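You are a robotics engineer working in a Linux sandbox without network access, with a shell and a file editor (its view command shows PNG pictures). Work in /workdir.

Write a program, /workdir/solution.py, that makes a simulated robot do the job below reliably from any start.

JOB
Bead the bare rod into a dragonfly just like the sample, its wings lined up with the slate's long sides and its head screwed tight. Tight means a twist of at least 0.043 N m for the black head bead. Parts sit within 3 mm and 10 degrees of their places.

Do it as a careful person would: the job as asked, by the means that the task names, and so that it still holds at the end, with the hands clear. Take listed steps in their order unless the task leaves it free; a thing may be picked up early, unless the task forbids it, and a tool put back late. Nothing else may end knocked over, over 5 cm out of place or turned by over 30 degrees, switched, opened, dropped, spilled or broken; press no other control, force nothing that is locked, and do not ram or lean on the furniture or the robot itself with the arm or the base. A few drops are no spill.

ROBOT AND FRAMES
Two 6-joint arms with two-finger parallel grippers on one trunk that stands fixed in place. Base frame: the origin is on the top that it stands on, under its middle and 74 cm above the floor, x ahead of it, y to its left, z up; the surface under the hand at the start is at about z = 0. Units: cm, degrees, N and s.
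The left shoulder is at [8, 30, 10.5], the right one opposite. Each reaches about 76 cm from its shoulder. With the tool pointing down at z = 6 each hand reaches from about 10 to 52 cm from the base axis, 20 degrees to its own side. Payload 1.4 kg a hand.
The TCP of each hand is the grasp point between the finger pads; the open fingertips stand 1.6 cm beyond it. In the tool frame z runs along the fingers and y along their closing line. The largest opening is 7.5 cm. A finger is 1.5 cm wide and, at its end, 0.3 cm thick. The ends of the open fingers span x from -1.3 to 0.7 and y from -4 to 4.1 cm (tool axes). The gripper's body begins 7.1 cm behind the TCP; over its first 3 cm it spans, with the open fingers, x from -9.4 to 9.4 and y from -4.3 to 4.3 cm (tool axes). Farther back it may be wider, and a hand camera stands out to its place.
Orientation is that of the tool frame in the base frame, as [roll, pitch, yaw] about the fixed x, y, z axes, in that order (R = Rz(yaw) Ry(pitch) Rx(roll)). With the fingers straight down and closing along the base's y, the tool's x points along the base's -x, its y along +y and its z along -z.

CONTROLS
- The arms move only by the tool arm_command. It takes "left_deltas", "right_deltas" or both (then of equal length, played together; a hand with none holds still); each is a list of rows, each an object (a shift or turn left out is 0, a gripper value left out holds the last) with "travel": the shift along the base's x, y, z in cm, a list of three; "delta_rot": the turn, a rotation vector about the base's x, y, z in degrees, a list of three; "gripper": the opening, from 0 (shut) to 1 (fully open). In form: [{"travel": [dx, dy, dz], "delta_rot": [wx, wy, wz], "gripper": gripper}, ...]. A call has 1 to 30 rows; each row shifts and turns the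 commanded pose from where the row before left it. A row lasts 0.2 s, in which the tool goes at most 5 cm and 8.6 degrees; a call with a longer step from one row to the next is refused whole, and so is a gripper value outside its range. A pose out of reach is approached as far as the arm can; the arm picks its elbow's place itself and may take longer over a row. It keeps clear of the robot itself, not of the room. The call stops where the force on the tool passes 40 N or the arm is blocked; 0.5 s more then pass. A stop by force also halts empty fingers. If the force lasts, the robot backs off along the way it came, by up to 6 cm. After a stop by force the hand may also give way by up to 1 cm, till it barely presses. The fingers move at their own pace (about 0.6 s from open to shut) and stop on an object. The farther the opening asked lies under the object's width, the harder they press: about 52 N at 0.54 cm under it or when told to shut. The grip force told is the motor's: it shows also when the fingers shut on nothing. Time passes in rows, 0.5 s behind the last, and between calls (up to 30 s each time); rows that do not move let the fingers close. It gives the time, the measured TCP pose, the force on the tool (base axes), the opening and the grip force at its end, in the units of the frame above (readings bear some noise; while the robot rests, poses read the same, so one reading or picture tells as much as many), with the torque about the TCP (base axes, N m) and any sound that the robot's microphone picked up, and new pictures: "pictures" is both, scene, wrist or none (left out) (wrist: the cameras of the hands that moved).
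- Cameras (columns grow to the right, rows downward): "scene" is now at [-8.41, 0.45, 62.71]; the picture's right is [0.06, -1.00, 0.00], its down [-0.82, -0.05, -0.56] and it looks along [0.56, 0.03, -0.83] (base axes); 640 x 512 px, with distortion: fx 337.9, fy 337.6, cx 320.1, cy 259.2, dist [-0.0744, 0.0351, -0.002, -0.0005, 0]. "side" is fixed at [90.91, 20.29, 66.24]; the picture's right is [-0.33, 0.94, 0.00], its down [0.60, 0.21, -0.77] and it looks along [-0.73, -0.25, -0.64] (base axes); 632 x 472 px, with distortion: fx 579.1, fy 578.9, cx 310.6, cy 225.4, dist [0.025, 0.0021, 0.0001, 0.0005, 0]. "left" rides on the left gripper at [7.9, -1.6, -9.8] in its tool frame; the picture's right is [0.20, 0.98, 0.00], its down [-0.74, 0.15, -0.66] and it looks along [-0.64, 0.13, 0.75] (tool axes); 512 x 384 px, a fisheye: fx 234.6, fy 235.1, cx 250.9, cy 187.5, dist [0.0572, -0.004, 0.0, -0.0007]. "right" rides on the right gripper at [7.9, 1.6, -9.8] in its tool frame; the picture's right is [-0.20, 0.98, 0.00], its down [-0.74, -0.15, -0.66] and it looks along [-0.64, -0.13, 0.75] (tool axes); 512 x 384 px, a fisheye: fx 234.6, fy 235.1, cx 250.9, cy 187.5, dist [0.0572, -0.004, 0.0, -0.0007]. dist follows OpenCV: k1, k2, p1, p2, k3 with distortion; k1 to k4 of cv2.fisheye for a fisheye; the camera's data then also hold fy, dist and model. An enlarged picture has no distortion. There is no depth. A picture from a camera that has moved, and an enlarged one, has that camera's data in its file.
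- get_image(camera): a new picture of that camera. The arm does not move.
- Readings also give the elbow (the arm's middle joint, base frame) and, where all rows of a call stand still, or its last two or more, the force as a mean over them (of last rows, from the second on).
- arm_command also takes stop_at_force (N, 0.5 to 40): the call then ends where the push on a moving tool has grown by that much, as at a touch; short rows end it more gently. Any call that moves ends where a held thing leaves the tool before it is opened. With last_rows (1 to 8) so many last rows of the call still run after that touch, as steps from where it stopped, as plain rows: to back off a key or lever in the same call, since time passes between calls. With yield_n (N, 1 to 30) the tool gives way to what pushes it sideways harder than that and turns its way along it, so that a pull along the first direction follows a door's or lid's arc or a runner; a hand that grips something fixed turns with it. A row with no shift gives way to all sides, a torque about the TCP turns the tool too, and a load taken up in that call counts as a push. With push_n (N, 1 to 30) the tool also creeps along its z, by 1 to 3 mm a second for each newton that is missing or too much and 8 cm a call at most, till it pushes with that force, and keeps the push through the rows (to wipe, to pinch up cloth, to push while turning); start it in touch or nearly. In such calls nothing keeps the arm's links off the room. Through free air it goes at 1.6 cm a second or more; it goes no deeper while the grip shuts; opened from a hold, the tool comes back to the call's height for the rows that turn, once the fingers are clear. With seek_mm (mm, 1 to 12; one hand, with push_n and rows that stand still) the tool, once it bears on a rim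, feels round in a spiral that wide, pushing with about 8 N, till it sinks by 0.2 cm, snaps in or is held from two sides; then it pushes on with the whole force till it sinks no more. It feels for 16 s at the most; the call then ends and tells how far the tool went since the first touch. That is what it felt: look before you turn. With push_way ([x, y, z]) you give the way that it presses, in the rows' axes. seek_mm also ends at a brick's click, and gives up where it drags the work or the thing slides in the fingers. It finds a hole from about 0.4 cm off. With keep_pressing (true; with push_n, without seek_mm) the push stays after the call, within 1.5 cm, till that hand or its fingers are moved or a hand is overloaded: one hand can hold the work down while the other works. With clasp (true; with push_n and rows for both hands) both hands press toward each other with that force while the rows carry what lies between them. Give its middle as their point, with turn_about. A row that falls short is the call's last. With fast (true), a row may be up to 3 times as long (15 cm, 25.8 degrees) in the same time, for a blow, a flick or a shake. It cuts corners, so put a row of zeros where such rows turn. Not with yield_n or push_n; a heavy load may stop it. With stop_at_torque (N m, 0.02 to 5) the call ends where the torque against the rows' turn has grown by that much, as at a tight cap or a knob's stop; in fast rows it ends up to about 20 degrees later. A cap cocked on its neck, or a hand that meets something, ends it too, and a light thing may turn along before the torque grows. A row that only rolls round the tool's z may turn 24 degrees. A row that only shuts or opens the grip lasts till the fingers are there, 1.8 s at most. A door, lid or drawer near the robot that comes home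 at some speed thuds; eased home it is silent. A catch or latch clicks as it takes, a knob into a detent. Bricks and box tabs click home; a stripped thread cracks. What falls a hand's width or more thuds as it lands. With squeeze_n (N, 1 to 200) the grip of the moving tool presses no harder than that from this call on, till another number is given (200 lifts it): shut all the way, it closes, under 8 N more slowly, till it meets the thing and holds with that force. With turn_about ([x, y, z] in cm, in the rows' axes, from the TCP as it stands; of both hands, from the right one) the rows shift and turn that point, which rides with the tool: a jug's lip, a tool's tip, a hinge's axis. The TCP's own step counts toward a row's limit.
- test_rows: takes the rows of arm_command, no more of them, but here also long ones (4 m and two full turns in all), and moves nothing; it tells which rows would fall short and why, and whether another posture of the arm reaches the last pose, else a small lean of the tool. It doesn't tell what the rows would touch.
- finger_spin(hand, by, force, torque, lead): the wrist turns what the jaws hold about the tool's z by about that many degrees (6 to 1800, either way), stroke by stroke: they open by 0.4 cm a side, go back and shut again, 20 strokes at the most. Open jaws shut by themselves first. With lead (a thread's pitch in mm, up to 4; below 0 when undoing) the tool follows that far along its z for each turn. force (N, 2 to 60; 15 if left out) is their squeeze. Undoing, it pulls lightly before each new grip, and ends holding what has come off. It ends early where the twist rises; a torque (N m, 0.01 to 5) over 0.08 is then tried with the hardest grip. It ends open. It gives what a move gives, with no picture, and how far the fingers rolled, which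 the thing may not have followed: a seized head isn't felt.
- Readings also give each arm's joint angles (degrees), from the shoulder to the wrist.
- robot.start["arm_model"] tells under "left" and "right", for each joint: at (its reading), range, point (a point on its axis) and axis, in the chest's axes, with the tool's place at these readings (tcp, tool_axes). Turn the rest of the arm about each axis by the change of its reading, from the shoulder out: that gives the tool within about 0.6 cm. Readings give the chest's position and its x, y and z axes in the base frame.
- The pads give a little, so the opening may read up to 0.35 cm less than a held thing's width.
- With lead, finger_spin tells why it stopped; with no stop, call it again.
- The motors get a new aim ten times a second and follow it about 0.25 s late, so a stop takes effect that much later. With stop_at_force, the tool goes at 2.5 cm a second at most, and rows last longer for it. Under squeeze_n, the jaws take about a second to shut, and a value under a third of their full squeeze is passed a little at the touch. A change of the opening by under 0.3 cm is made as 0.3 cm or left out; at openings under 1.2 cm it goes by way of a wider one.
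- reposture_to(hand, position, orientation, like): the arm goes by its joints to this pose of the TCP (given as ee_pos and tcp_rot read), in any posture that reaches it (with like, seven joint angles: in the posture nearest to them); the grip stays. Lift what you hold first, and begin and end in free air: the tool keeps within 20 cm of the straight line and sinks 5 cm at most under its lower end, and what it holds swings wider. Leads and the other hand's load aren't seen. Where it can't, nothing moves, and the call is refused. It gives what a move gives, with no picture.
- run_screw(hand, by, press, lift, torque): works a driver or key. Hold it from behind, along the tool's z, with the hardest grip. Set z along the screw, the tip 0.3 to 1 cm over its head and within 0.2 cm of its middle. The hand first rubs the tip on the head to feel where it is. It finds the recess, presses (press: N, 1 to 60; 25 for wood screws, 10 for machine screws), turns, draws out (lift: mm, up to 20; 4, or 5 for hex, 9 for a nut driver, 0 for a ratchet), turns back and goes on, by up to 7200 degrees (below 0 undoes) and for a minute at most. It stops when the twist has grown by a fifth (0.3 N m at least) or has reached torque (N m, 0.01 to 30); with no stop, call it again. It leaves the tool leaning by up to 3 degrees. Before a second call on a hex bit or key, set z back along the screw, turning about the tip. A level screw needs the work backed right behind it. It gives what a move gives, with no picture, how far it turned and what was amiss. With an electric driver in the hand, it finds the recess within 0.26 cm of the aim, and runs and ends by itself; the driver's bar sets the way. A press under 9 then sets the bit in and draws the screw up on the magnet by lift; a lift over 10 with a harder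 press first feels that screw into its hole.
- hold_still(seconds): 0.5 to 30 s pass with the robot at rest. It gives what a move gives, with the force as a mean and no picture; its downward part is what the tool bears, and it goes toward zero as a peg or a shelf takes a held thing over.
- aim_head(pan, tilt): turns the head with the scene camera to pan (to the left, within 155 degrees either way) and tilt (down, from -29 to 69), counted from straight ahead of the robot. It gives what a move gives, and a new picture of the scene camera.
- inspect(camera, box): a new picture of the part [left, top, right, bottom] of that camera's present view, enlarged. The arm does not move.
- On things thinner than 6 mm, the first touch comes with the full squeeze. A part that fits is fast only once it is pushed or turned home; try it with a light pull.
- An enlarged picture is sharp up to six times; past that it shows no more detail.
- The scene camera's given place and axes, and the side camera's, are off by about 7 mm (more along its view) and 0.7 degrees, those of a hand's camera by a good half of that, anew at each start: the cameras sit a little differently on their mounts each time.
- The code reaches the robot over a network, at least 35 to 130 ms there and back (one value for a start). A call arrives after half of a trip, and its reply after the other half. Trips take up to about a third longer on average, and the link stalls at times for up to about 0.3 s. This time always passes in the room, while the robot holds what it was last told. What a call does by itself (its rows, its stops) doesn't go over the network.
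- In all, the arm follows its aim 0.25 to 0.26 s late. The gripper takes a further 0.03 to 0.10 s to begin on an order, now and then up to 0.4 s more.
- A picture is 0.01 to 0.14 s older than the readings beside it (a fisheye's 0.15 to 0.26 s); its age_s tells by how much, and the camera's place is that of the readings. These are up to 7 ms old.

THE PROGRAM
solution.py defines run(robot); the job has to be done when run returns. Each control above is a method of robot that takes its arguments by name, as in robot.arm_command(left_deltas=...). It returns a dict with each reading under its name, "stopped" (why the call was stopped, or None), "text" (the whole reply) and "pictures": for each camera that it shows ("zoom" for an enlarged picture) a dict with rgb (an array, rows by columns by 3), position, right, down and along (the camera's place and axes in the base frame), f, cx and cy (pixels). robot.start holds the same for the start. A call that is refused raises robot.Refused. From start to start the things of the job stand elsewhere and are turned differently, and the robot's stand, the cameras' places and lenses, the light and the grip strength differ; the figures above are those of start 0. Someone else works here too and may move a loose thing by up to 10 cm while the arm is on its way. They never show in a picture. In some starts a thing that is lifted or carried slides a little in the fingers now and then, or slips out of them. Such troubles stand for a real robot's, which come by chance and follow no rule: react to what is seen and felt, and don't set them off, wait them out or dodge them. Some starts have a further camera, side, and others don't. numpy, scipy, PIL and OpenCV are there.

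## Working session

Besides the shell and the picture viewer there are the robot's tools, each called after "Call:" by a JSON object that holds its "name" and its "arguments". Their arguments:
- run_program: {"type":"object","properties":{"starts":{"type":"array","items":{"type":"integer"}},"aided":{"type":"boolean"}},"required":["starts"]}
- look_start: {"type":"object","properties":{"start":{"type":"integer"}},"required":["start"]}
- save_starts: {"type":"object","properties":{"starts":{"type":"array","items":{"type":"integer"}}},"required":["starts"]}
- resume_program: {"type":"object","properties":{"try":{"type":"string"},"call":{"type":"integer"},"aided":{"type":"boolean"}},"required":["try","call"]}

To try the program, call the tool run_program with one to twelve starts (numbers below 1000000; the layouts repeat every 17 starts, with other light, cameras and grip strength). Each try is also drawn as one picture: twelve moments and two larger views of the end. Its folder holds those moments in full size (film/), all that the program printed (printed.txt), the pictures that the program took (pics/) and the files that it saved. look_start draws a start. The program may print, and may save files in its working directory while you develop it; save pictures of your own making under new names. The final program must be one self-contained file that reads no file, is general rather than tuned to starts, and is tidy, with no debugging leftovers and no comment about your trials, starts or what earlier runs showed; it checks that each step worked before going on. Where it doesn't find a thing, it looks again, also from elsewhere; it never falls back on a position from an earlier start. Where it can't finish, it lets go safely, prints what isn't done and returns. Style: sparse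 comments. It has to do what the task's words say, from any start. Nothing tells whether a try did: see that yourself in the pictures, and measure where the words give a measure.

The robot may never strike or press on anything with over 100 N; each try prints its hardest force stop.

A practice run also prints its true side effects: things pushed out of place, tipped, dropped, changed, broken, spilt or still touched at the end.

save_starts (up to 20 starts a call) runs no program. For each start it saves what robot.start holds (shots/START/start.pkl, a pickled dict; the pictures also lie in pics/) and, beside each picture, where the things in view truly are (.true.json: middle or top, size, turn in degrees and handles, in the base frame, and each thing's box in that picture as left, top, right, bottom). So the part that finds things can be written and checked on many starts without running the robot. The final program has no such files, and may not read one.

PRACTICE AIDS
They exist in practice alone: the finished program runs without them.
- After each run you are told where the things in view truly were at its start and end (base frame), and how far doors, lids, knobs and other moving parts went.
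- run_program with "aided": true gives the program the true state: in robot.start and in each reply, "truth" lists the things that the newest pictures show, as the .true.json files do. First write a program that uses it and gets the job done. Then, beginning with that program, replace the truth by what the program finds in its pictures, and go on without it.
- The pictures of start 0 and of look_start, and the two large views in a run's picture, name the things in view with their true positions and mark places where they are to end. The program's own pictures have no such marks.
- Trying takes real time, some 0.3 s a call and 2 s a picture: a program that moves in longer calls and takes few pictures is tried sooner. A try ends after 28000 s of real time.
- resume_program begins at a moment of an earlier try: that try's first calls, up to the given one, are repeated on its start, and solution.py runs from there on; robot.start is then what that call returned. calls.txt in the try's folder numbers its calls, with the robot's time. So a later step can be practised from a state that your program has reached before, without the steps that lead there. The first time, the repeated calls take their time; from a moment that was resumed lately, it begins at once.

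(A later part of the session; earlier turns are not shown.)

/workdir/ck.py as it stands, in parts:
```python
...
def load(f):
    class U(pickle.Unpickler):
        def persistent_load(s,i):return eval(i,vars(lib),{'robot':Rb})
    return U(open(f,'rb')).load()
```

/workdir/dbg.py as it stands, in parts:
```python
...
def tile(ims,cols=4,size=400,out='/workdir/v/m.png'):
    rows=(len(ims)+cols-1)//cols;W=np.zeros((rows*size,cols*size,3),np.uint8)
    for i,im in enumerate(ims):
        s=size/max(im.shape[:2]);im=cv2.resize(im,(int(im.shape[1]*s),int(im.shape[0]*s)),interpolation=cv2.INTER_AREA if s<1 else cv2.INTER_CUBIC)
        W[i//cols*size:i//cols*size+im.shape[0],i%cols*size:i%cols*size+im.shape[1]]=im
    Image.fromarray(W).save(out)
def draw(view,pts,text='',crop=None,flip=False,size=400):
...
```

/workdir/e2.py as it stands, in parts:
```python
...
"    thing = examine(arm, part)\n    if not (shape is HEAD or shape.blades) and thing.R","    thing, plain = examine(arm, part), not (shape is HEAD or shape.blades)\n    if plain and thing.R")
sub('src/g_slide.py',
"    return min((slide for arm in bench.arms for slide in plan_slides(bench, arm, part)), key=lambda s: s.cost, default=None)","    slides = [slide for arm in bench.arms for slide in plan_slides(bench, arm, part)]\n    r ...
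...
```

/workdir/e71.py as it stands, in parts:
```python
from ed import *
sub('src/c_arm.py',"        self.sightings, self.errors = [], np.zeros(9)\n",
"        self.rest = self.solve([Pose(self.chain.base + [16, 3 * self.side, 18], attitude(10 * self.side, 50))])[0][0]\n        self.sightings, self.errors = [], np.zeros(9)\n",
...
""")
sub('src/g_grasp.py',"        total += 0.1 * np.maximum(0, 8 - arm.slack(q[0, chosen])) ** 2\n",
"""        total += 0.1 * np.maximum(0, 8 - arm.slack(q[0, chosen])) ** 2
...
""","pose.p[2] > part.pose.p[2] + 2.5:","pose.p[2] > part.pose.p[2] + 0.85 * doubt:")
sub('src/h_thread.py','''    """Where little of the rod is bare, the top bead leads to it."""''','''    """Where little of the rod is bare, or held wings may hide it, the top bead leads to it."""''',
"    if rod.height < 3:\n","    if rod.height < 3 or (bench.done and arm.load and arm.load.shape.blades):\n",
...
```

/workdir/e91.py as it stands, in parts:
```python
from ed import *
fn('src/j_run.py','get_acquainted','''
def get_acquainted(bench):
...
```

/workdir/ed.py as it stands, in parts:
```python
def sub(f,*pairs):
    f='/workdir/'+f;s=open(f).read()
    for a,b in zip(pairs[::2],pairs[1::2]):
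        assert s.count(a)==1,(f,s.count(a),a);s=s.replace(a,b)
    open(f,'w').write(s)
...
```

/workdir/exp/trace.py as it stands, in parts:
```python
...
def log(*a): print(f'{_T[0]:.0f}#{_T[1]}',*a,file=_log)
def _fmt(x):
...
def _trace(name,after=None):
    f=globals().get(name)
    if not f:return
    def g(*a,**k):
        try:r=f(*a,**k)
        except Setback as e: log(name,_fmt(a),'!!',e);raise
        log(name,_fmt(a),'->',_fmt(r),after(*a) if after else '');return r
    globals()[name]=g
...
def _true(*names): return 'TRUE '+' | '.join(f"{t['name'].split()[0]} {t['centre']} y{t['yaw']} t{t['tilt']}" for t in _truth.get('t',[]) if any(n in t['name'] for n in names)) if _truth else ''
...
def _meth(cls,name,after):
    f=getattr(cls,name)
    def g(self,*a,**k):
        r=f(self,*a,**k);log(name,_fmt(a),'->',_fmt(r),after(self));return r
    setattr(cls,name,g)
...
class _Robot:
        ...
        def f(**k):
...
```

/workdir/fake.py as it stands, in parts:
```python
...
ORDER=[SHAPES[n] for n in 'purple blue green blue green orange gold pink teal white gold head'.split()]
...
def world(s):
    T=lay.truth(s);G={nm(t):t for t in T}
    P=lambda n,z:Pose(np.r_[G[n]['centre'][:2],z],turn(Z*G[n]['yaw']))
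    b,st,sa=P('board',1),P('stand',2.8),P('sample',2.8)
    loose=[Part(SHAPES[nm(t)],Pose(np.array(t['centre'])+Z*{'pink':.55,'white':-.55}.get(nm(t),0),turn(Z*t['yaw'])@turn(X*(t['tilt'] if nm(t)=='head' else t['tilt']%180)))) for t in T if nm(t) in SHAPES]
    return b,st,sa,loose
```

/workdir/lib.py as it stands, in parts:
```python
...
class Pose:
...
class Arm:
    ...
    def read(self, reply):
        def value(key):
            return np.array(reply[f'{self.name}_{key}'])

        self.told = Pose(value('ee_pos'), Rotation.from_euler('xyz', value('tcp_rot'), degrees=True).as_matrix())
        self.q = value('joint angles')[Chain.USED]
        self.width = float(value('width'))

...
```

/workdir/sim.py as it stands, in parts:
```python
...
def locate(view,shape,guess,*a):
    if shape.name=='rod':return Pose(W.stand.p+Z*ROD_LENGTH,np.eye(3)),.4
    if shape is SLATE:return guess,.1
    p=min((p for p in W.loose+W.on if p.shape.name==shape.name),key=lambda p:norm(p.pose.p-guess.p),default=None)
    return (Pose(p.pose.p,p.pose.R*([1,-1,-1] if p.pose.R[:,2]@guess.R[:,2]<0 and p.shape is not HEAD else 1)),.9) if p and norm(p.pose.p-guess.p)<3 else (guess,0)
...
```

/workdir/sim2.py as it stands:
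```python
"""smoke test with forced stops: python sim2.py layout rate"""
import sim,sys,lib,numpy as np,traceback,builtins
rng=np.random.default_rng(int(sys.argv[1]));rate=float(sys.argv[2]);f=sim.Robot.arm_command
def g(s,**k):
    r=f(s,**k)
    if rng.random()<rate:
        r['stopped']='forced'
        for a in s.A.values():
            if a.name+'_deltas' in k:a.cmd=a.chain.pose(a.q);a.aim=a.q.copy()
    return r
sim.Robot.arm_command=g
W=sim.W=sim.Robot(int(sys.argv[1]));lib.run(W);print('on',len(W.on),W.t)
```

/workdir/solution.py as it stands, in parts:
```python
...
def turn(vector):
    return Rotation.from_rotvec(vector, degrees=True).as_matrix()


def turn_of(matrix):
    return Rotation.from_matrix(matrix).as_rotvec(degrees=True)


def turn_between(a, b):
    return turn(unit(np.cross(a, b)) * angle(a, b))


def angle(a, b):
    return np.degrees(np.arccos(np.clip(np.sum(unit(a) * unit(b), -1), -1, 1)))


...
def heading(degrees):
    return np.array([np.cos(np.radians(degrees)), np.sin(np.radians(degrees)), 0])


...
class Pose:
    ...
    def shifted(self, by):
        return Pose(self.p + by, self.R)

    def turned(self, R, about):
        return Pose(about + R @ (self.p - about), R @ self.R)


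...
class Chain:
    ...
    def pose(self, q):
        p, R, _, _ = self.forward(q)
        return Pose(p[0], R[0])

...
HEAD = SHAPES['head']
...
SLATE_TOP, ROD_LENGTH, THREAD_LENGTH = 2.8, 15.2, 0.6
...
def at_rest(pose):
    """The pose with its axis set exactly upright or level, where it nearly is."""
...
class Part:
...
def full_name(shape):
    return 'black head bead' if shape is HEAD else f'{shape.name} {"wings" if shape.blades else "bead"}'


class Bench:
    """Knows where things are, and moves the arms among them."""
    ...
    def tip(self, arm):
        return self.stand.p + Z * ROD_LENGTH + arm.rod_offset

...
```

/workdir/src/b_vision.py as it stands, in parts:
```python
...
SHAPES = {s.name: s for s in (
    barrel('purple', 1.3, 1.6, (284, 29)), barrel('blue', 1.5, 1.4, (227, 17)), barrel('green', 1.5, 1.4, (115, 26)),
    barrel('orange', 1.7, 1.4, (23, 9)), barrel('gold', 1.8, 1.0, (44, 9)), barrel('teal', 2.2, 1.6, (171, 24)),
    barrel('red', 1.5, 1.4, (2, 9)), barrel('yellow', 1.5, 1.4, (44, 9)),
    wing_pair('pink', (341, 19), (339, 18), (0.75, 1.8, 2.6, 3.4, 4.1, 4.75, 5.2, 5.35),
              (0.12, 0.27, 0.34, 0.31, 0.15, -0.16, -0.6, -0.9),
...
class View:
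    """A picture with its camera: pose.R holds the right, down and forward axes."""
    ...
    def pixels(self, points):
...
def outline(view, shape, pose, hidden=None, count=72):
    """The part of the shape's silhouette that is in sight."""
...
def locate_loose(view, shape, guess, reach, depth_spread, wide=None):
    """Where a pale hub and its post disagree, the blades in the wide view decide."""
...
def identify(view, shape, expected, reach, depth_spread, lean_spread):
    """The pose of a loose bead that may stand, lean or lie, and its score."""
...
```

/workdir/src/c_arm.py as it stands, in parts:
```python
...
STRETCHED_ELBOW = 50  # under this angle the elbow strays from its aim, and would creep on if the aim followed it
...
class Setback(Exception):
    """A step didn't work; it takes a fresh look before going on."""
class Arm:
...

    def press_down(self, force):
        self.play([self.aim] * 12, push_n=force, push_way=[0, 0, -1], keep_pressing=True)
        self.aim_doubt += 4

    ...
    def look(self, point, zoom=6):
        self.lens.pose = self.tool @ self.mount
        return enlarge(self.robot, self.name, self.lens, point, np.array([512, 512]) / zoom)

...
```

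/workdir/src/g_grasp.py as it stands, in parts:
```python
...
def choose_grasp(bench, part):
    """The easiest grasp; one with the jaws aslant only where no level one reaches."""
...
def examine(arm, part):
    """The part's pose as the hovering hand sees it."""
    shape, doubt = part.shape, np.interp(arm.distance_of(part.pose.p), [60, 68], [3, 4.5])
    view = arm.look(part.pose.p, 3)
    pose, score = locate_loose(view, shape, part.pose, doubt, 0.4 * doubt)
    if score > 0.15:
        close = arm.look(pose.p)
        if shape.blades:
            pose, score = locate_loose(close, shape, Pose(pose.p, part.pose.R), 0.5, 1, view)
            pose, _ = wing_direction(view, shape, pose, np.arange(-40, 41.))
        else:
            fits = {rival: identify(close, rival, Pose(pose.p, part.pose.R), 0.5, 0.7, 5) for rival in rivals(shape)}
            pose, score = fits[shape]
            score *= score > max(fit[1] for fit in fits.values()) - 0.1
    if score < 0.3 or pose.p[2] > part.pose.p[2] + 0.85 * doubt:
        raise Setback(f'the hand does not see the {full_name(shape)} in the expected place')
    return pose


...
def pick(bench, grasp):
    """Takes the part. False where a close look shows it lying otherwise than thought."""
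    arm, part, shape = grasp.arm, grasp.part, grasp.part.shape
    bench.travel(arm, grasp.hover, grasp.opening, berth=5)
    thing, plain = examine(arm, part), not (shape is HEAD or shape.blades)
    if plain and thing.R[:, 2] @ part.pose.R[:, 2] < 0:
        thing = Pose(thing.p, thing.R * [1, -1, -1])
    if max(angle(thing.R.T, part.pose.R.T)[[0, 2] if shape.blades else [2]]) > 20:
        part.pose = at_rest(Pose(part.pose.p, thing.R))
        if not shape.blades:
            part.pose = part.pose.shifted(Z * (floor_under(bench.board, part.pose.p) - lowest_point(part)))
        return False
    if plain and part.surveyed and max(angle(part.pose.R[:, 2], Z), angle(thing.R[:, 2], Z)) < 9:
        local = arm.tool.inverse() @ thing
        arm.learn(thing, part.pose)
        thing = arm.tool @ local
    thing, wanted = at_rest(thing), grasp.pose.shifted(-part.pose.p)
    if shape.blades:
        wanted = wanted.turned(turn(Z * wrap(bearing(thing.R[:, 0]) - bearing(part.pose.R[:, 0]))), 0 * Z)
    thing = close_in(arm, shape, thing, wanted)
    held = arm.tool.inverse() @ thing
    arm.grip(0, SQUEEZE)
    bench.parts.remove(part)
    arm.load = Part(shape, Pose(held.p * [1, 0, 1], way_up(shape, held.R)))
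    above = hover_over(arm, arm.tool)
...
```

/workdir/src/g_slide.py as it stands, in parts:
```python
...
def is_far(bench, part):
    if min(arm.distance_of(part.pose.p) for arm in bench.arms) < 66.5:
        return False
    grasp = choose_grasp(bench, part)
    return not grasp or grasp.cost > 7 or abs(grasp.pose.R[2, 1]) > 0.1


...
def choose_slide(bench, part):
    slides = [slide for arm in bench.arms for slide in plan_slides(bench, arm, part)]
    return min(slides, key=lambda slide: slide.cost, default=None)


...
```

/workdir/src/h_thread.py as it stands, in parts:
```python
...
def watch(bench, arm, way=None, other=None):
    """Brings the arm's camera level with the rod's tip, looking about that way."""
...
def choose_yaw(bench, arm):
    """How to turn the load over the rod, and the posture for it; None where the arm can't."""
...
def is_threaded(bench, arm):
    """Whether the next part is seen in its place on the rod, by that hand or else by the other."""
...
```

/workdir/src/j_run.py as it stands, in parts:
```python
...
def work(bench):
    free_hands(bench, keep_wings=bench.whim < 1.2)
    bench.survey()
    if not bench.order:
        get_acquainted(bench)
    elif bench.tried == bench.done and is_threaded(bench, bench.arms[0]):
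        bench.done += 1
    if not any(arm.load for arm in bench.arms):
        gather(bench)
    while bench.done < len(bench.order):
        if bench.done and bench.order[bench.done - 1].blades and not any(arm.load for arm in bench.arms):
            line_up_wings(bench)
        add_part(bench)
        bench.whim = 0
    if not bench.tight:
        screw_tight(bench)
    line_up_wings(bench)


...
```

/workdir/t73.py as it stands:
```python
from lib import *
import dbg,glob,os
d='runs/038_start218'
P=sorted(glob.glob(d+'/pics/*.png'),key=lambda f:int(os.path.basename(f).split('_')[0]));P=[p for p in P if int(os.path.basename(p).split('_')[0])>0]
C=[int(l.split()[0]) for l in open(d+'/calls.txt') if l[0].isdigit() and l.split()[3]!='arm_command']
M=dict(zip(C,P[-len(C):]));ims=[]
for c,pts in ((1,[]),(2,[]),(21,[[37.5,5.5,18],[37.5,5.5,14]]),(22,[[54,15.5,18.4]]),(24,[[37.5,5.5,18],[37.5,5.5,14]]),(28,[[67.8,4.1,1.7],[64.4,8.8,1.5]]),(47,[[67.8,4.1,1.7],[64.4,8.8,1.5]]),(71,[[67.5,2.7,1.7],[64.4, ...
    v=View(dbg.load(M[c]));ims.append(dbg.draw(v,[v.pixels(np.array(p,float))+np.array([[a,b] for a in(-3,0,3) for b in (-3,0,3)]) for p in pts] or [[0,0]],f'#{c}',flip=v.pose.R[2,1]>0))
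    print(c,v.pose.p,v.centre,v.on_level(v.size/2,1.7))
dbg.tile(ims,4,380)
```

View /workdir/v/m.png

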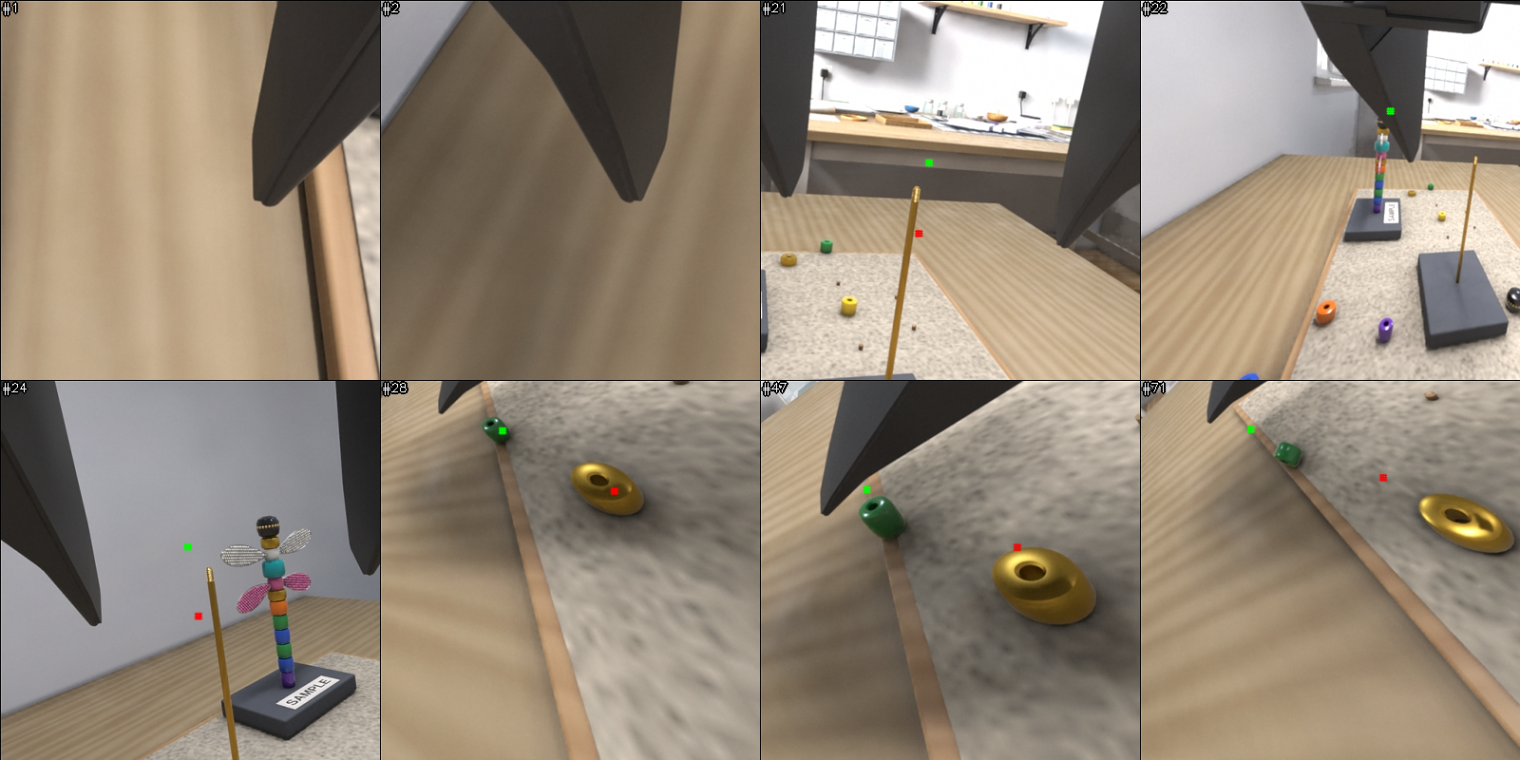

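```bash
cd /workdir && sed -n '/^class View/,/^def locate(/p' src/b_vision.py; sed -n 410,421p src/b_vision.py; cat > t74.py <<'E'
exec(open('t73.py').read().split('for c,pts')[0])
G=SHAPES['green']
for c,p in ((28,[67.8,4.1,1.7]),(47,[67.8,4.1,1.7]),(71,[67.5,2.7,1.7]),(88,[67.5,2.7,1.7]),(105,[67.5,2.7,1.7])):
    v,w=View(dbg.load(M[c])),View(dbg.load(M[c+1]))
    for off in ([0,0,0],[0.5,0,-1.5],[0,-1,1]):
      for d in (3,4.5):
        g=Pose(np.array(p)+off,np.eye(3));a,s=locate_loose(v,G,g,d,.4*d);b,t=identify(w,G,Pose(a.p,g.R),.5,.7,5)
        print(c,off,d,a.p,round(s,2),b.p,round(t,2),b.R[:,2])
    ims+=[dbg.draw(x,[x.pixels(outline(x,G,y,None)[0])],f'#{c}',crop=3) for x,y in((v,a),(w,b))]
dbg.tile(ims,5,300)
E
python t74.py
```

```text
class View:
    """A picture with its camera: pose.R holds the right, down and forward axes."""

    def __init__(self, picture, pose=None):
        self.rgb = np.asarray(picture['rgb'], np.float32) / 255
        self.pose = pose or camera_pose(picture)
        self.f = np.array([picture['f'], picture.get('fy', picture['f'])])
        self.centre = np.array([picture['cx'], picture['cy']], float)
        self.model, self.dist = picture.get('model'), picture.get('dist')
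        self.size = np.array(self.rgb.shape[1::-1])
        smooth = cv2.GaussianBlur(self.rgb, (0, 0), 0.9)
        self.hsv = cv2.cvtColor(smooth, cv2.COLOR_RGB2HSV)
        self.lab = cv2.cvtColor(smooth, cv2.COLOR_RGB2Lab) * np.float32([0.7, 1, 1])
        self.likenesses = {}

    def pixels(self, points):
        local = self.pose.into(points)
        flat, k = local[..., :2] / np.maximum(local[..., 2:], 1e-3), self.dist
        r = norm(flat, axis=-1, keepdims=True) + 1e-9
        if self.model == 'fisheye':
            a = np.arctan(r)
            flat = flat / r * a * np.polyval([*k[::-1], 1], a * a)
        elif self.model:
            flat = flat * np.polyval([k[4], k[1], k[0], 1], np.minimum(r * r, 2))
        return flat * self.f + self.centre

    def on_level(self, pixels, z):
        """Where the rays through pixels of an enlarged picture reach the height z."""
        flat = (np.asarray(pixels) - self.centre) / self.f
        rays = flat @ self.pose.R.T[:2] + self.pose.R[:, 2]
        return self.pose.p + rays * (z - self.pose.p[2]) / rays[..., 2:]

    def around(self, point, reach):
        """The part of an enlarged picture within reach of a point."""
        half = reach * self.scale_at(point)
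        low = np.clip(self.pixels(point) - half, 0, self.size - 8).astype(int)
        cx, cy = self.centre - low
        rgb = self.rgb[low[1]:low[1] + int(2 * half), low[0]:low[0] + int(2 * half)]
        return View({'rgb': rgb * 255, 'f': self.f[0], 'cx': cx, 'cy': cy}, self.pose)

    def scale_at(self, point):
        return self.f[0] / max(5, self.pose.into(point)[2])

    def likeness(self, shape):
        """How well each pixel fits the shape's colour, from 0 to 1."""
        if shape.colour not in self.likenesses:
            hue, saturation, value = self.hsv.transpose(2, 0, 1)
            if shape.colour == 'dark':
                fit = np.clip(1.4 - value / 0.45, 0, 1) * np.clip(1.5 - saturation * value / 0.12, 0, 1)
            elif shape.colour == 'pale':
                fit = np.clip(1.2 - saturation / 0.4, 0, 1) * np.clip(value / 0.15 - 1, 0, 1)
            elif shape.colour == 'beaded':
                disc, shade = cv2.getStructuringElement(cv2.MORPH_ELLIPSE, (11, 11)), np.log(value + 0.1)
                grain = cv2.morphologyEx(shade, cv2.MORPH_CLOSE, disc) - cv2.morphologyEx(shade, cv2.MORPH_OPEN, disc)
                fit = np.clip(cv2.morphologyEx(grain, cv2.MORPH_CLOSE, disc) / 0.3, 0, 1)
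                fit *= np.clip(2 - saturation / 0.2, 0, 1)
            elif shape.colour == 'cool':
                fit = cv2.blur(np.log((self.rgb[..., 2] + 0.05) / (self.rgb[..., 0] + 0.05)), (3, 3))
            else:
                fit = saturation * np.exp(-0.5 * np.square((wrap(hue - shape.colour[0]) / shape.colour[1]) ** 2))
                fit *= np.clip(saturation * value / 0.03 - 0.4, 0, 1)
            self.likenesses[shape.colour] = fit.astype(np.float32)
        return self.likenesses[shape.colour]


def camera_pose(picture):
    axes = np.array([picture[k] for k in ('right', 'down', 'along')]).T
    return Pose(np.array(picture['position'], float), turn(turn_of(axes)))


def sample(image, pixels):
    pixels = np.asarray(pixels, np.float32)
    return cv2.remap(image, pixels[..., 0], pixels[..., 1], cv2.INTER_LINEAR, borderMode=cv2.BORDER_REPLICATE)


def rim(view, solid, pose, count):
    """Points on a convex solid's silhouette, with their outward normals in the picture."""
    points = pose.out(solid.points)
    pixels = view.pixels(points)
    hull = cv2.convexHull(pixels.astype(np.float32), returnPoints=False)[:, 0]
    hull = np.r_[hull, hull[0]]
    sides = np.diff(pixels[hull], axis=0)
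    lengths = norm(sides, axis=1)
    if solid.name == 'rod':
        low = solid.points[hull, 2] < -0.3
        lengths = lengths * np.where(low[1:] & low[:-1], 0, np.where(low[1:] | low[:-1], 1, 1 + 1.5 * solid.height))
    ends = np.r_[0, np.cumsum(lengths + 1e-9)]
    where = np.interp((np.arange(count) + 0.5) / count * ends[-1], ends, np.arange(len(hull)))
    i, share = where.astype(int), where[:, None] % 1
    return points[hull[i]] * (1 - share) + points[hull[i + 1]] * share, unit(sides[i, ::-1] * [1, -1])


def outline(view, shape, pose, hidden=None, count=72):
    """The part of the shape's silhouette that is in sight."""
    rims = [rim(view, solid, pose, count) for solid in (shape, *shape.blades * (shape.whole is shape))]
    spots, normals = map(np.vstack, zip(*rims))
    pixels = view.pixels(spots)
    seen = np.all((pixels > 2) & (pixels < view.size - 3), axis=1)
    if len(rims) > 1:
        beyond = pixels @ normals.T - np.sum(pixels * normals, 1)
        seen &= beyond.reshape(len(spots), len(rims), count).max(2).min(1) > -0.5
    if hidden:
        seen &= ~hidden(spots - pose.p)
    return (spots[seen], normals[seen]) if seen.sum() > 12 else (spots, normals)


def screen(view, solids, pose, origin):
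    """Tells which points, given from the origin, are in line with the solids."""
    rims = [rim(view, solid, pose, 48) for solid in solids]

    def hidden(offsets):
        pixels = view.pixels(origin + offsets)
        beyond = [(pixels @ normals.T - np.sum(view.pixels(spots) * normals, 1)).max(1) for spots, normals in rims]
        return np.min(beyond, 0) < 0.08 * view.scale_at(pose.p)

    return hidden


def strength(gradient):
    return gradient / (gradient + 1.5)


def search(view, shape, guess, reach, hidden=None, depths=(1,), pitches=(0,), count=2):
    """The best few places for the shape within reach of the guess, across the line of sight."""
    shrink = min(1, 22 / view.scale_at(guess.p) * (2 if shape.name == 'rod' else 1))
    lab, colour = (cv2.resize(a, None, fx=shrink, fy=shrink, interpolation=cv2.INTER_AREA)
                   for a in (view.lab, view.likeness(shape)))
    lab = cv2.GaussianBlur(lab, (0, 0), 0.7)
    gx, gy = cv2.Sobel(lab, -1, 1, 0) / 8, cv2.Sobel(lab, -1, 0, 1) / 8
    slopes = [norm(gx * float(np.cos(a)) + gy * float(np.sin(a)), axis=2) for a in np.arange(8) * np.pi / 8]
    edges = [strength(np.maximum(slopes[k] - slopes[k - 4], 0)) for k in range(8)]
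    half = int(reach * view.scale_at(guess.p) * shrink) + 2
    grid = np.dstack(np.meshgrid(*[np.arange(-half, half + 1, dtype=np.float32)] * 2))

    def window(image, pixel):
        shift = np.float32([[1, 0, pixel[0] - half], [0, 1, pixel[1] - half]])
        return cv2.warpAffine(image, shift, grid.shape[:2], flags=cv2.INTER_LINEAR | cv2.WARP_INVERSE_MAP)

    poses = [Pose(view.pose.p + (guess.p - view.pose.p) * depth, guess.R @ turn(Y * pitch))
             for depth in depths for pitch in pitches]
    scores = []
    for pose in poses:
        spots, normals = outline(view, shape, pose, hidden, 48)
        pixels = (view.pixels(spots) + 0.5) * shrink - 0.5
        total = sum(window(edges[round(bearing(n) / 22.5) % 8], p) + window(colour, p - 2 * n)
                    - 0.7 * window(colour, p + 2 * n) for p, n in zip(pixels, normals))
        scores.append(total / len(spots) - 0.12 * (norm(grid, axis=2) / half) ** 2)
    scores, found = np.array(scores), []
    for _ in range(count):
        k, row, column = np.unravel_index(scores.argmax(), scores.shape)
        offset = grid[row, column]
        found.append(poses[k].shifted(view.pose.R[:, :2] @ offset / shrink / view.scale_at(poses[k].p)))
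        scores[:, norm(grid - offset, axis=2) < 5] = -9
    return found


def find_edges(view, shape, pixels, normals, span):
    """For each silhouette pixel: how far out the likeliest edge lies, and how clear it is."""
    steps = np.arange(-span - 3, span + 3.1, 0.5)
    line = pixels[:, None] + normals[:, None] * steps[:, None]
    side = normals[:, None, ::-1] * [1.5, -1.5]
    lab, colour = (sum(sample(a, line + k * side) for k in (-1, 0, 1)) / 3 for a in (view.lab, view.likeness(shape)))
    slope = norm(lab[:, 7:-5] - lab[:, 5:-7], axis=2)
    fall = colour[:, :-12] - colour[:, 12:]
    colourless = shape.colour in ('dark', 'pale', 'beaded')
    gate = np.clip(0.6 + 2 * fall, 0.1, 1) if colourless else np.clip(0.12 + 3 * fall, 0.02, 1)
    steps = steps[6:-6]
    best = (np.sqrt(slope) * gate * np.exp(-0.4 * (steps / span) ** 2)).argmax(1)
    rows = np.arange(len(best))
    return steps[best], strength(slope[rows, best]) * gate[rows, best] * (np.abs(steps[best]) < span)


def refine(view, shape, start, prior, depth_spread, lean_spread, hidden=None, slack=0.06):
    """Fits the silhouette to the picture's edges. Gives the pose and the share of it that they confirm."""
    sight = unit(prior.p - view.pose.p)
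    pull = np.zeros((4, 6))
    pull[0, :3], pull[1:, 3:] = sight / depth_spread, (prior.R / np.radians(lean_spread)).T
    pose, rough = start, max(2.0, round(slack * view.scale_at(start.p)))
    for span in (1.5 * rough, rough, rough, 3, 2.5, 2.5):
        spots, normals = outline(view, shape, pose, hidden)
        pixels = view.pixels(spots)
        gaps, clarity = find_edges(view, shape, pixels, normals, span)
        by_shift = np.stack([np.sum((view.pixels(spots + 0.01 * e) - pixels) * normals, 1) for e in (X, Y, Z)], 1) * 100
        J = np.hstack([by_shift, np.cross(spots - pose.p, by_shift)])
        astray = pull @ np.r_[prior.p - pose.p, np.radians(turn_of(prior.R @ pose.R.T))]
        step = np.zeros(6)
        for width in (span, span / 2, span / 3):
            weight = 0.6 * np.sqrt(clarity) / (1 + ((gaps - J @ step) / width) ** 2)
            step = np.linalg.lstsq(np.vstack([J * weight[:, None], pull]), np.r_[gaps * weight, astray], rcond=None)[0]
        pose = Pose(pose.p + step[:3], turn(np.degrees(step[3:])) @ pose.R)
    return pose, np.mean(clarity * np.exp(-((gaps - J @ step) / 1.6) ** 2))


def tint(view, shape, pose, hidden=None):
    """The mean colour likeness inside the silhouette."""
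    spots, normals = outline(view, shape, pose, hidden)
    inward = normals[:, None] * np.array([[0.2], [0.4], [0.6]]) * min(shape.radius, 0.6) * view.scale_at(pose.p)
    return float(sample(view.likeness(shape), view.pixels(spots)[:, None] - inward).mean())


def on_belt(angles, heights=0):
    ring = BELT_RADIUS * np.exp(1j * np.radians(angles))
    return np.stack(np.broadcast_arrays(ring.real, ring.imag, BELT_HEIGHT + heights), -1)


def fit_belt(view, start, prior, depth_spread, lean_spread):
    """The head's pose from its belt of gold dots, with a dot on its x axis, and the number of dots that fit."""
    pitch, pose, sight = 360 / BELT_DOTS, start, unit(start.p - view.pose.p)
    for _ in range(2):
        angles = bearing(pose.into(view.pose.p)) + np.arange(-68, 68.1, 0.5)
        heights = np.arange(-0.45, 0.45, 0.01)
        pixels = view.pixels(pose.out(on_belt(angles, heights[:, None])))
        strip = sample(view.lab[..., 2], pixels)
        peaks = cv2.GaussianBlur(strip, (0, 0), 6, sigmaY=8) - cv2.GaussianBlur(strip, (0, 0), 16, sigmaY=8)
        tops = (peaks == cv2.dilate(peaks, np.ones((181, 41)))) & (peaks > max(0.5, 0.25 * peaks.max()))
        tops[:, :18] = tops[:, -18:] = False
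        rows, columns = np.nonzero(tops)
        if len(rows) < 4:
            return start, 0
        beat = np.exp(2j * np.pi * angles[columns] / pitch - ((angles[columns] - angles.mean()) / 30) ** 2)
        phase = np.angle(beat.sum()) / 2 / np.pi * pitch
        dots = on_belt(np.round((angles[columns] - phase) / pitch) * pitch)
        base, scale = pose @ Pose(0 * Z, turn(Z * phase)), view.scale_at(pose.p)

        def moved(x):
            return Pose(base.p + x[:3], turn(x[3:]) @ base.R)

        def misfit(x):
            trial = moved(x)
            return np.r_[(view.pixels(trial.out(dots)) - pixels[rows, columns]).ravel() / scale / 0.012,
                         np.cross(trial.p - start.p, sight) / 0.04, (trial.p - prior.p) @ sight / depth_spread,
                         np.cross(trial.R[:, 2], prior.R[:, 2]) / np.radians(lean_spread)]

        fit = least_squares(misfit, np.zeros(6), loss='cauchy', f_scale=2, x_scale=[1, 1, 1, 50, 50, 50])
        pose, count = moved(fit.x), int(np.sum(norm(fit.fun[:2 * len(dots)].reshape(-1, 2), axis=1) < 3))
    return (pose, count) if count >= 4 else (start, 0)


def locate(view, shape, guess, reach, depth_spread, lean_spread, hidden=None):
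        return pose, (score + 0.4 * belt) * min(1, tint(view, shape, pose) / 0.3)
    axes = [Z] + [heading(a) for a in range(0, 180, 30)] + [unit(heading(a) + 1.3 * Z) for a in range(0, 360, 90)]
    others = [Pose(expected.p, axes_along(axis)) for axis in axes if angle(axis, expected.R[:, 2]) > 10]
    fits = []
    for guess in [expected, *others]:
        start = search(view, shape, guess, reach, count=1)[0]
        pose, score = refine(view, shape, start, guess, depth_spread, lean_spread if guess is expected else 10)
        score = (score + 0.4 * hole_contrast(view, shape, pose)) * min(1, tint(view, shape, pose) / 0.3)
        fits.append((pose, score + (0.12 if guess is expected else -0.08 * (0.3 < abs(pose.R[2, 2]) < 0.97))))
    return max(fits, key=lambda fit: fit[1])


28 [0, 0, 0] 3 [68.17  3.98  1.86] 0.68 [68.21  3.94  1.96] 0.12 [-0. -0.  1.]
28 [0, 0, 0] 4.5 [68.17  3.96  1.84] 0.68 [68.21  3.92  1.94] 0.12 [-0. -0.  1.]
28 [0.5, 0, -1.5] 3 [68.2   3.89  1.77] 0.68 [68.27  3.91  1.89] 0.12 [-0.  0.  1.]
28 [0.5, 0, -1.5] 4.5 [68.19  3.91  1.79] 0.68 [68.26  3.93  1.91] 0.12 [-0.  0.  1.]
28 [0, -1, 1] 3 [68.18  3.95  1.83] 0.68 [68.22  3.91  1.94] 0.12 [-0. -0.  1.]
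28 [0, -1, 1] 4.5 [68.18  3.94  1.82] 0.68 [68.23  3.9   1.93] 0.12 [0. 0. 1.]
47 [0, 0, 0] 3 [68.    4.12  0.16] 0.73 [67.96  4.29  0.35] 1.06 [ 0.08 -0.01  1.  ]
47 [0, 0, 0] 4.5 [68.01  4.08  0.13] 0.73 [67.96  4.3   0.35] 1.07 [ 0.09 -0.02  1.  ]
47 [0.5, 0, -1.5] 3 [68.01  4.08  0.13] 0.73 [67.96  4.29  0.35] 1.06 [ 0.08 -0.01  1.  ]
47 [0.5, 0, -1.5] 4.5 [68.01  4.09  0.14] 0.73 [67.96  4.29  0.34] 1.06 [ 0.08 -0.01  1.  ]
47 [0, -1, 1] 3 [68.    4.12  0.16] 0.73 [67.95  4.3   0.36] 1.07 [ 0.08 -0.01  1.  ]
47 [0, -1, 1] 4.5 [68.    4.11  0.15] 0.73 [67.95  4.3   0.35] 1.06 [ 0.09 -0.01  1.  ]
71 [0, 0, 0] 3 [66.65  3.69 -1.2 ] 0.58 [66.78  3.5  -0.34] 0.44 [ 0.02 -0.    1.  ]
71 [0, 0, 0] 4.5 [66.64  3.6  -1.33] 0.57 [66.74  3.33 -0.65] 0.38 [-0.  0.  1.]
71 [0.5, 0, -1.5] 3 [66.65  3.56 -1.38] 0.58 [66.76  3.17 -0.65] 0.43 [0.03 0.01 1.  ]
71 [0.5, 0, -1.5] 4.5 [66.64  3.5  -1.46] 0.59 [66.7   3.28 -0.88] 0.36 [-0.02 -0.01  1.  ]
71 [0, -1, 1] 3 [66.23  1.71  2.93] 0.0 [66.32  1.7   2.93] 0.12 [0. 0. 1.]
71 [0, -1, 1] 4.5 [66.61  2.99 -2.05] 0.59 [66.76  2.29 -1.71] 0.38 [0.85 0.53 0.03]
88 [0, 0, 0] 3 [67.47  3.06  1.22] 0.54 [67.08  3.44  1.66] 0.96 [ 0.83  0.56 -0.04]
88 [0, 0, 0] 4.5 [67.47  3.02  1.18] 0.54 [67.08  3.44  1.66] 0.96 [ 0.83  0.56 -0.04]
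88 [0.5, 0, -1.5] 3 [67.48  2.8   0.93] 0.54 [67.08  3.43  1.66] 0.96 [ 0.83  0.56 -0.03]
88 [0.5, 0, -1.5] 4.5 [67.47  2.91  1.05] 0.55 [67.08  3.45  1.67] 0.95 [ 0.83  0.55 -0.04]
88 [0, -1, 1] 3 [67.42  3.06  1.14] 0.56 [67.08  3.45  1.67] 0.96 [ 0.83  0.56 -0.04]
88 [0, -1, 1] 4.5 [67.42  3.09  1.18] 0.55 [67.08  3.44  1.66] 0.96 [ 0.83  0.56 -0.04]
105 [0, 0, 0] 3 [66.49  3.06  0.62] 0.0 [66.97  3.48  0.26] 0.3 [0.01 0.   1.  ]
105 [0, 0, 0] 4.5 [64.62  2.33  0.3 ] 0.0 [64.54  2.48  0.12] 0.12 [0. 0. 1.]
105 [0.5, 0, -1.5] 3 [66.53  2.46  0.14] 0.0 [66.76  2.5   0.13] 0.13 [ 0. -0.  1.]
105 [0.5, 0, -1.5] 4.5 [64.64  1.28 -0.44] 0.0 [64.55  1.55 -0.78] 0.12 [ 0. -0.  1.]
105 [0, -1, 1] 3 [66.51  2.87  0.45] 0.0 [67.    3.29  0.07] 0.29 [0.01 0.   1.  ]
105 [0, -1, 1] 4.5 [64.62  2.08  0.12] 0.0 [64.55  2.27 -0.09] 0.12 [ 0. -0.  1.]
```

View /workdir/v/m.png

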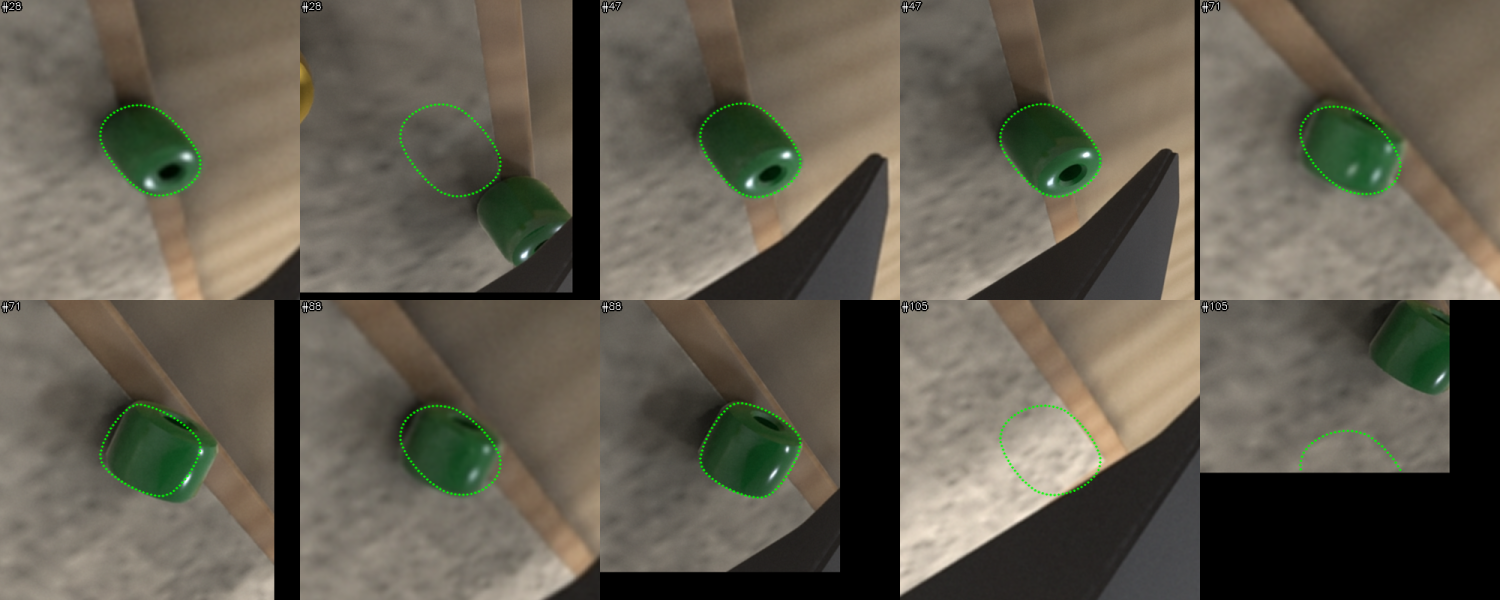

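```bash
cd /workdir && cat > t75.py <<'E'
exec(open('t73.py').read().split('for c,pts')[0])
for c in (21,28,47,71,88,105):
    v,w=View(dbg.load(M[c])),View(dbg.load(M[c+1]));print(c,w.pose.p-v.pose.p,turn_of(w.pose.R@v.pose.R.T))
E
python t75.py; cp -r src src_038; cat > e72.py <<'E'
from ed import *
sub('src/c_arm.py',"    def press_down(self, force):\n",'''    def come_to_rest(self):
        """A stretched arm goes on moving for a while after its last row."""
        for _ in range(6 * (self.q[2] < STRETCHED_ELBOW)):
            before = self.q
            self.read(self.robot.hold_still(seconds=1))
            if np.abs(self.q - before).max() < 0.2:
                break

    def press_down(self, force):
''')
sub('src/g_grasp.py',"    view = arm.look(part.pose.p, 3)\n","    arm.come_to_rest()\n    view = arm.look(part.pose.p, 3)\n",
"    if max(angle(thing.R.T, part.pose.R.T)[[0, 2] if shape.blades else [2]]) > 20:\n",
"    on_table = part.pose.p[2] < ROD_LENGTH\n    if on_table and max(angle(thing.R.T, part.pose.R.T)[[0, 2] if shape.blades else [2]]) > 20:\n",
"    thing, wanted = at_rest(thing), grasp","    thing, wanted = at_rest(thing) if on_table else thing, grasp")
sub('src/g_slide.py',"key=lambda slide: slide.cost, default=None)","key=lambda slide: slide.cost + bench.whim * bench.rng.random(), default=None)")
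open('src/h_thread.py','a').write('''

def clear_tip(bench):
    """Takes the next part back where both hands see it stuck askew on the rod's tip."""
    shape, axes = bench.order[bench.done], []
    stuck = bench.stand.shifted(Z * (ROD_LENGTH + shape.height / 2 - 0.5))
    for seer in sorted(bench.arms, key=lambda arm: not arm.watching):
        if not seer.watching:
            watch(bench, seer)
        guess = stuck.shifted(seer.rod_offset)
        view = seer.look(guess.p, 5)
        leans = [0 * Z] + [20 * heading(way) for way in range(0, 360, 60)]
        seen, score = max((locate(view, shape, guess.turned(turn(lean), guess.p), 1.2, 0.5, 10) for lean in leans),
                          key=lambda fit: fit[1])
        if score < 0.3 or seen.p[2] < guess.p[2] - 0.6:
            return
        axes.append(seen.R[:, 2])
    part = Part(shape, stuck.turned(turn_between(Z, sum(axes)), stuck.p - Z * shape.height / 2), surveyed=False)
    bench.parts.append(part)
    grasp = choose_grasp(bench, part)
    if not grasp:
        raise Setback(f'the {full_name(shape)} cannot be taken off the tip')
    pick(bench, grasp)
''')
sub('src/j_run.py',"""    elif bench.tried == bench.done and is_threaded(bench, bench.arms[0]):
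        bench.done += 1
""","""    elif bench.tried == bench.done:
        if is_threaded(bench, bench.arms[0]):
            bench.done += 1
        elif bench.order[bench.done] is not HEAD:
            clear_tip(bench)
""")
E
PYTHONPATH=. python e72.py; grep -n "hold_still" fake.py sim.py sim2.py; grep -n "def aim_head" fake.py sim.py
cat > exp/stuck.py <<'E'
_t0=time.time();_pl0=_pl;_M={'bend':True,'far':None}
def _pl(self,*a,**k):
    if time.time()-_t0>1150:raise KeyboardInterrupt
    return _pl0(self,*a,**k)
_ga=get_acquainted
def get_acquainted(b):
    _ga(b);far=[p for p in b.parts if p.shape in b.order and is_far(b,p)]
    if far:b.order=[far[0].shape]*b.order.count(far[0].shape)+[s for s in b.order if s is not far[0].shape];_M['bend']=False
    else:b.order=[SHAPES['teal']]+[s for s in b.order if s.name!='teal']
_th,_nl,_ll=thread,note_lean,look_at_load
def thread(b,arm,yaw,posture):
    global note_lean,look_at_load
    if _M['bend']:
        _M['bend']=False;note_lean=look_at_load=lambda *a:None
        keep=arm.load.pose
        for a in (-20,20):
            arm.load.pose=keep.turned(turn(Y*a*(1 if int(arm.mount.p[0]*1000)%2 else -1)),keep.p);c=choose_yaw(b,arm)
            if c:break
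        log('BENT',_fmt(arm.load.pose))
        try:return _th(b,arm,*c)
        finally:note_lean,look_at_load=_nl,_ll
    return _th(b,arm,yaw,posture)
_ap=add_part
def add_part(b):
    if b.done>=2:raise KeyboardInterrupt
    _ap(b)
_trace('clear_tip',lambda b:_true('teal','stand'))
_meth(Arm,'come_to_rest',lambda s:s.q)
_run2=run
def run(robot):
    try:_run2(robot)
    except KeyboardInterrupt:print('cut at',_T,'done',_B[0].done,round(time.time()-_t0))
E
python build.py && python lint.py
cat > t76.py <<'E'
exec(open('t73.py').read().split('for c,pts')[0].replace('218','213'))
T=SHAPES['teal']
for c in (394,397,413,415,436,438):
    v=View(dbg.load(M[c]));g=Pose(np.array([37.5,5.5,18.3]),np.eye(3));g.p=locate(v,T,g,3,.5,10)[0].p+[.2,0,0]
    s,sc=max((locate(v,T,g.turned(turn(l),g.p),1.2,.5,10) for l in [0*Z]+[20*heading(w) for w in range(0,360,60)]),key=lambda f:f[1]);print(c,s.p,s.R[:,2],round(sc,2))
from fake import *
B=Bench(Rb)
for lay in (9,11):
  B.board,B.stand,B.sample,B.parts=world(lay);B.order=ORDER;B.done=8
  for ax in ([-.35,.1,1],[0,.35,1],[.35,0,1]):
    st=B.stand.shifted(Z*(ROD_LENGTH+.3));p=Part(T,st.turned(turn_between(Z,np.array(ax)),st.p-.8*Z));g=choose_grasp(B,p);print(lay,ax,g and (g.cost,g.arm.name,g.hover))
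E
python t76.py; python build.py exp/trace.py exp/stuck.py; python -c "compile(open('solution.py').read(),'s','exec')"
```

```text
21 [0.01 0.01 0.  ] [0.01 0.01 0.05]
28 [-0.13  0.06 -0.52] [ 0.42  0.94 -0.01]
47 [-0.03  0.   -0.07] [0.06 0.13 0.  ]
71 [-0.09  0.03 -0.67] [ 0.44  0.99 -0.01]
88 [-0.23  0.1  -1.53] [ 1.05  2.41 -0.02]
105 [ 0.13 -0.03 -0.19] [-0.13 -0.29  0.  ]
394 [37.31  5.2  18.15] [-0.38  0.13  0.92] 0.77
397 [36.67  5.4  19.14] [-0.44  0.13  0.89] 0.71
413 [36.64  5.46 19.15] [-0.45  0.1   0.89] 0.67
415 [37.14  5.14 18.33] [-0.4   0.16  0.9 ] 0.76
436 [36.67  5.4  19.13] [-0.46  0.09  0.88] 0.66
438 [37.31  5.19 18.4 ] [-0.41  0.13  0.9 ] 0.75
9 [-0.35, 0.1, 1] (np.float64(0.9750735616299036), 'left', array([ 46.07,  -7.17,  98.84,  42.47, 112.62,  20.46]))
9 [0, 0.35, 1] (np.float64(1.8062084594284915), 'left', array([ 22.64,   7.82,  80.06,  67.47,  45.01, -57.02]))
9 [0.35, 0, 1] (np.float64(1.470655533506767), 'left', array([ 41.88,  17.39,  60.67,  80.35, 108.26,  38.37]))
11 [-0.35, 0.1, 1] (np.float64(2.5274963645930613), 'left', array([ 30.26,   0.76,  92.06,  38.26,  78.05, -10.23]))
11 [0, 0.35, 1] (np.float64(2.6334856995270997), 'left', array([ 25.69,   4.54,  87.13,  43.78,  64.43, -23.68]))
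11 [0.35, 0, 1] (np.float64(1.683387434311238), 'left', array([ 36.31,  29.05,  44.08,  81.39, 102.01,  23.59]))
```

```bash
cd /workdir && tail -3 solution.py | cut -c1-120
```

```text
def run(robot):
    try:_run2(robot)
    except KeyboardInterrupt:print('cut at',_T,'done',_B[0].done,round(time.time()-_t0))
```

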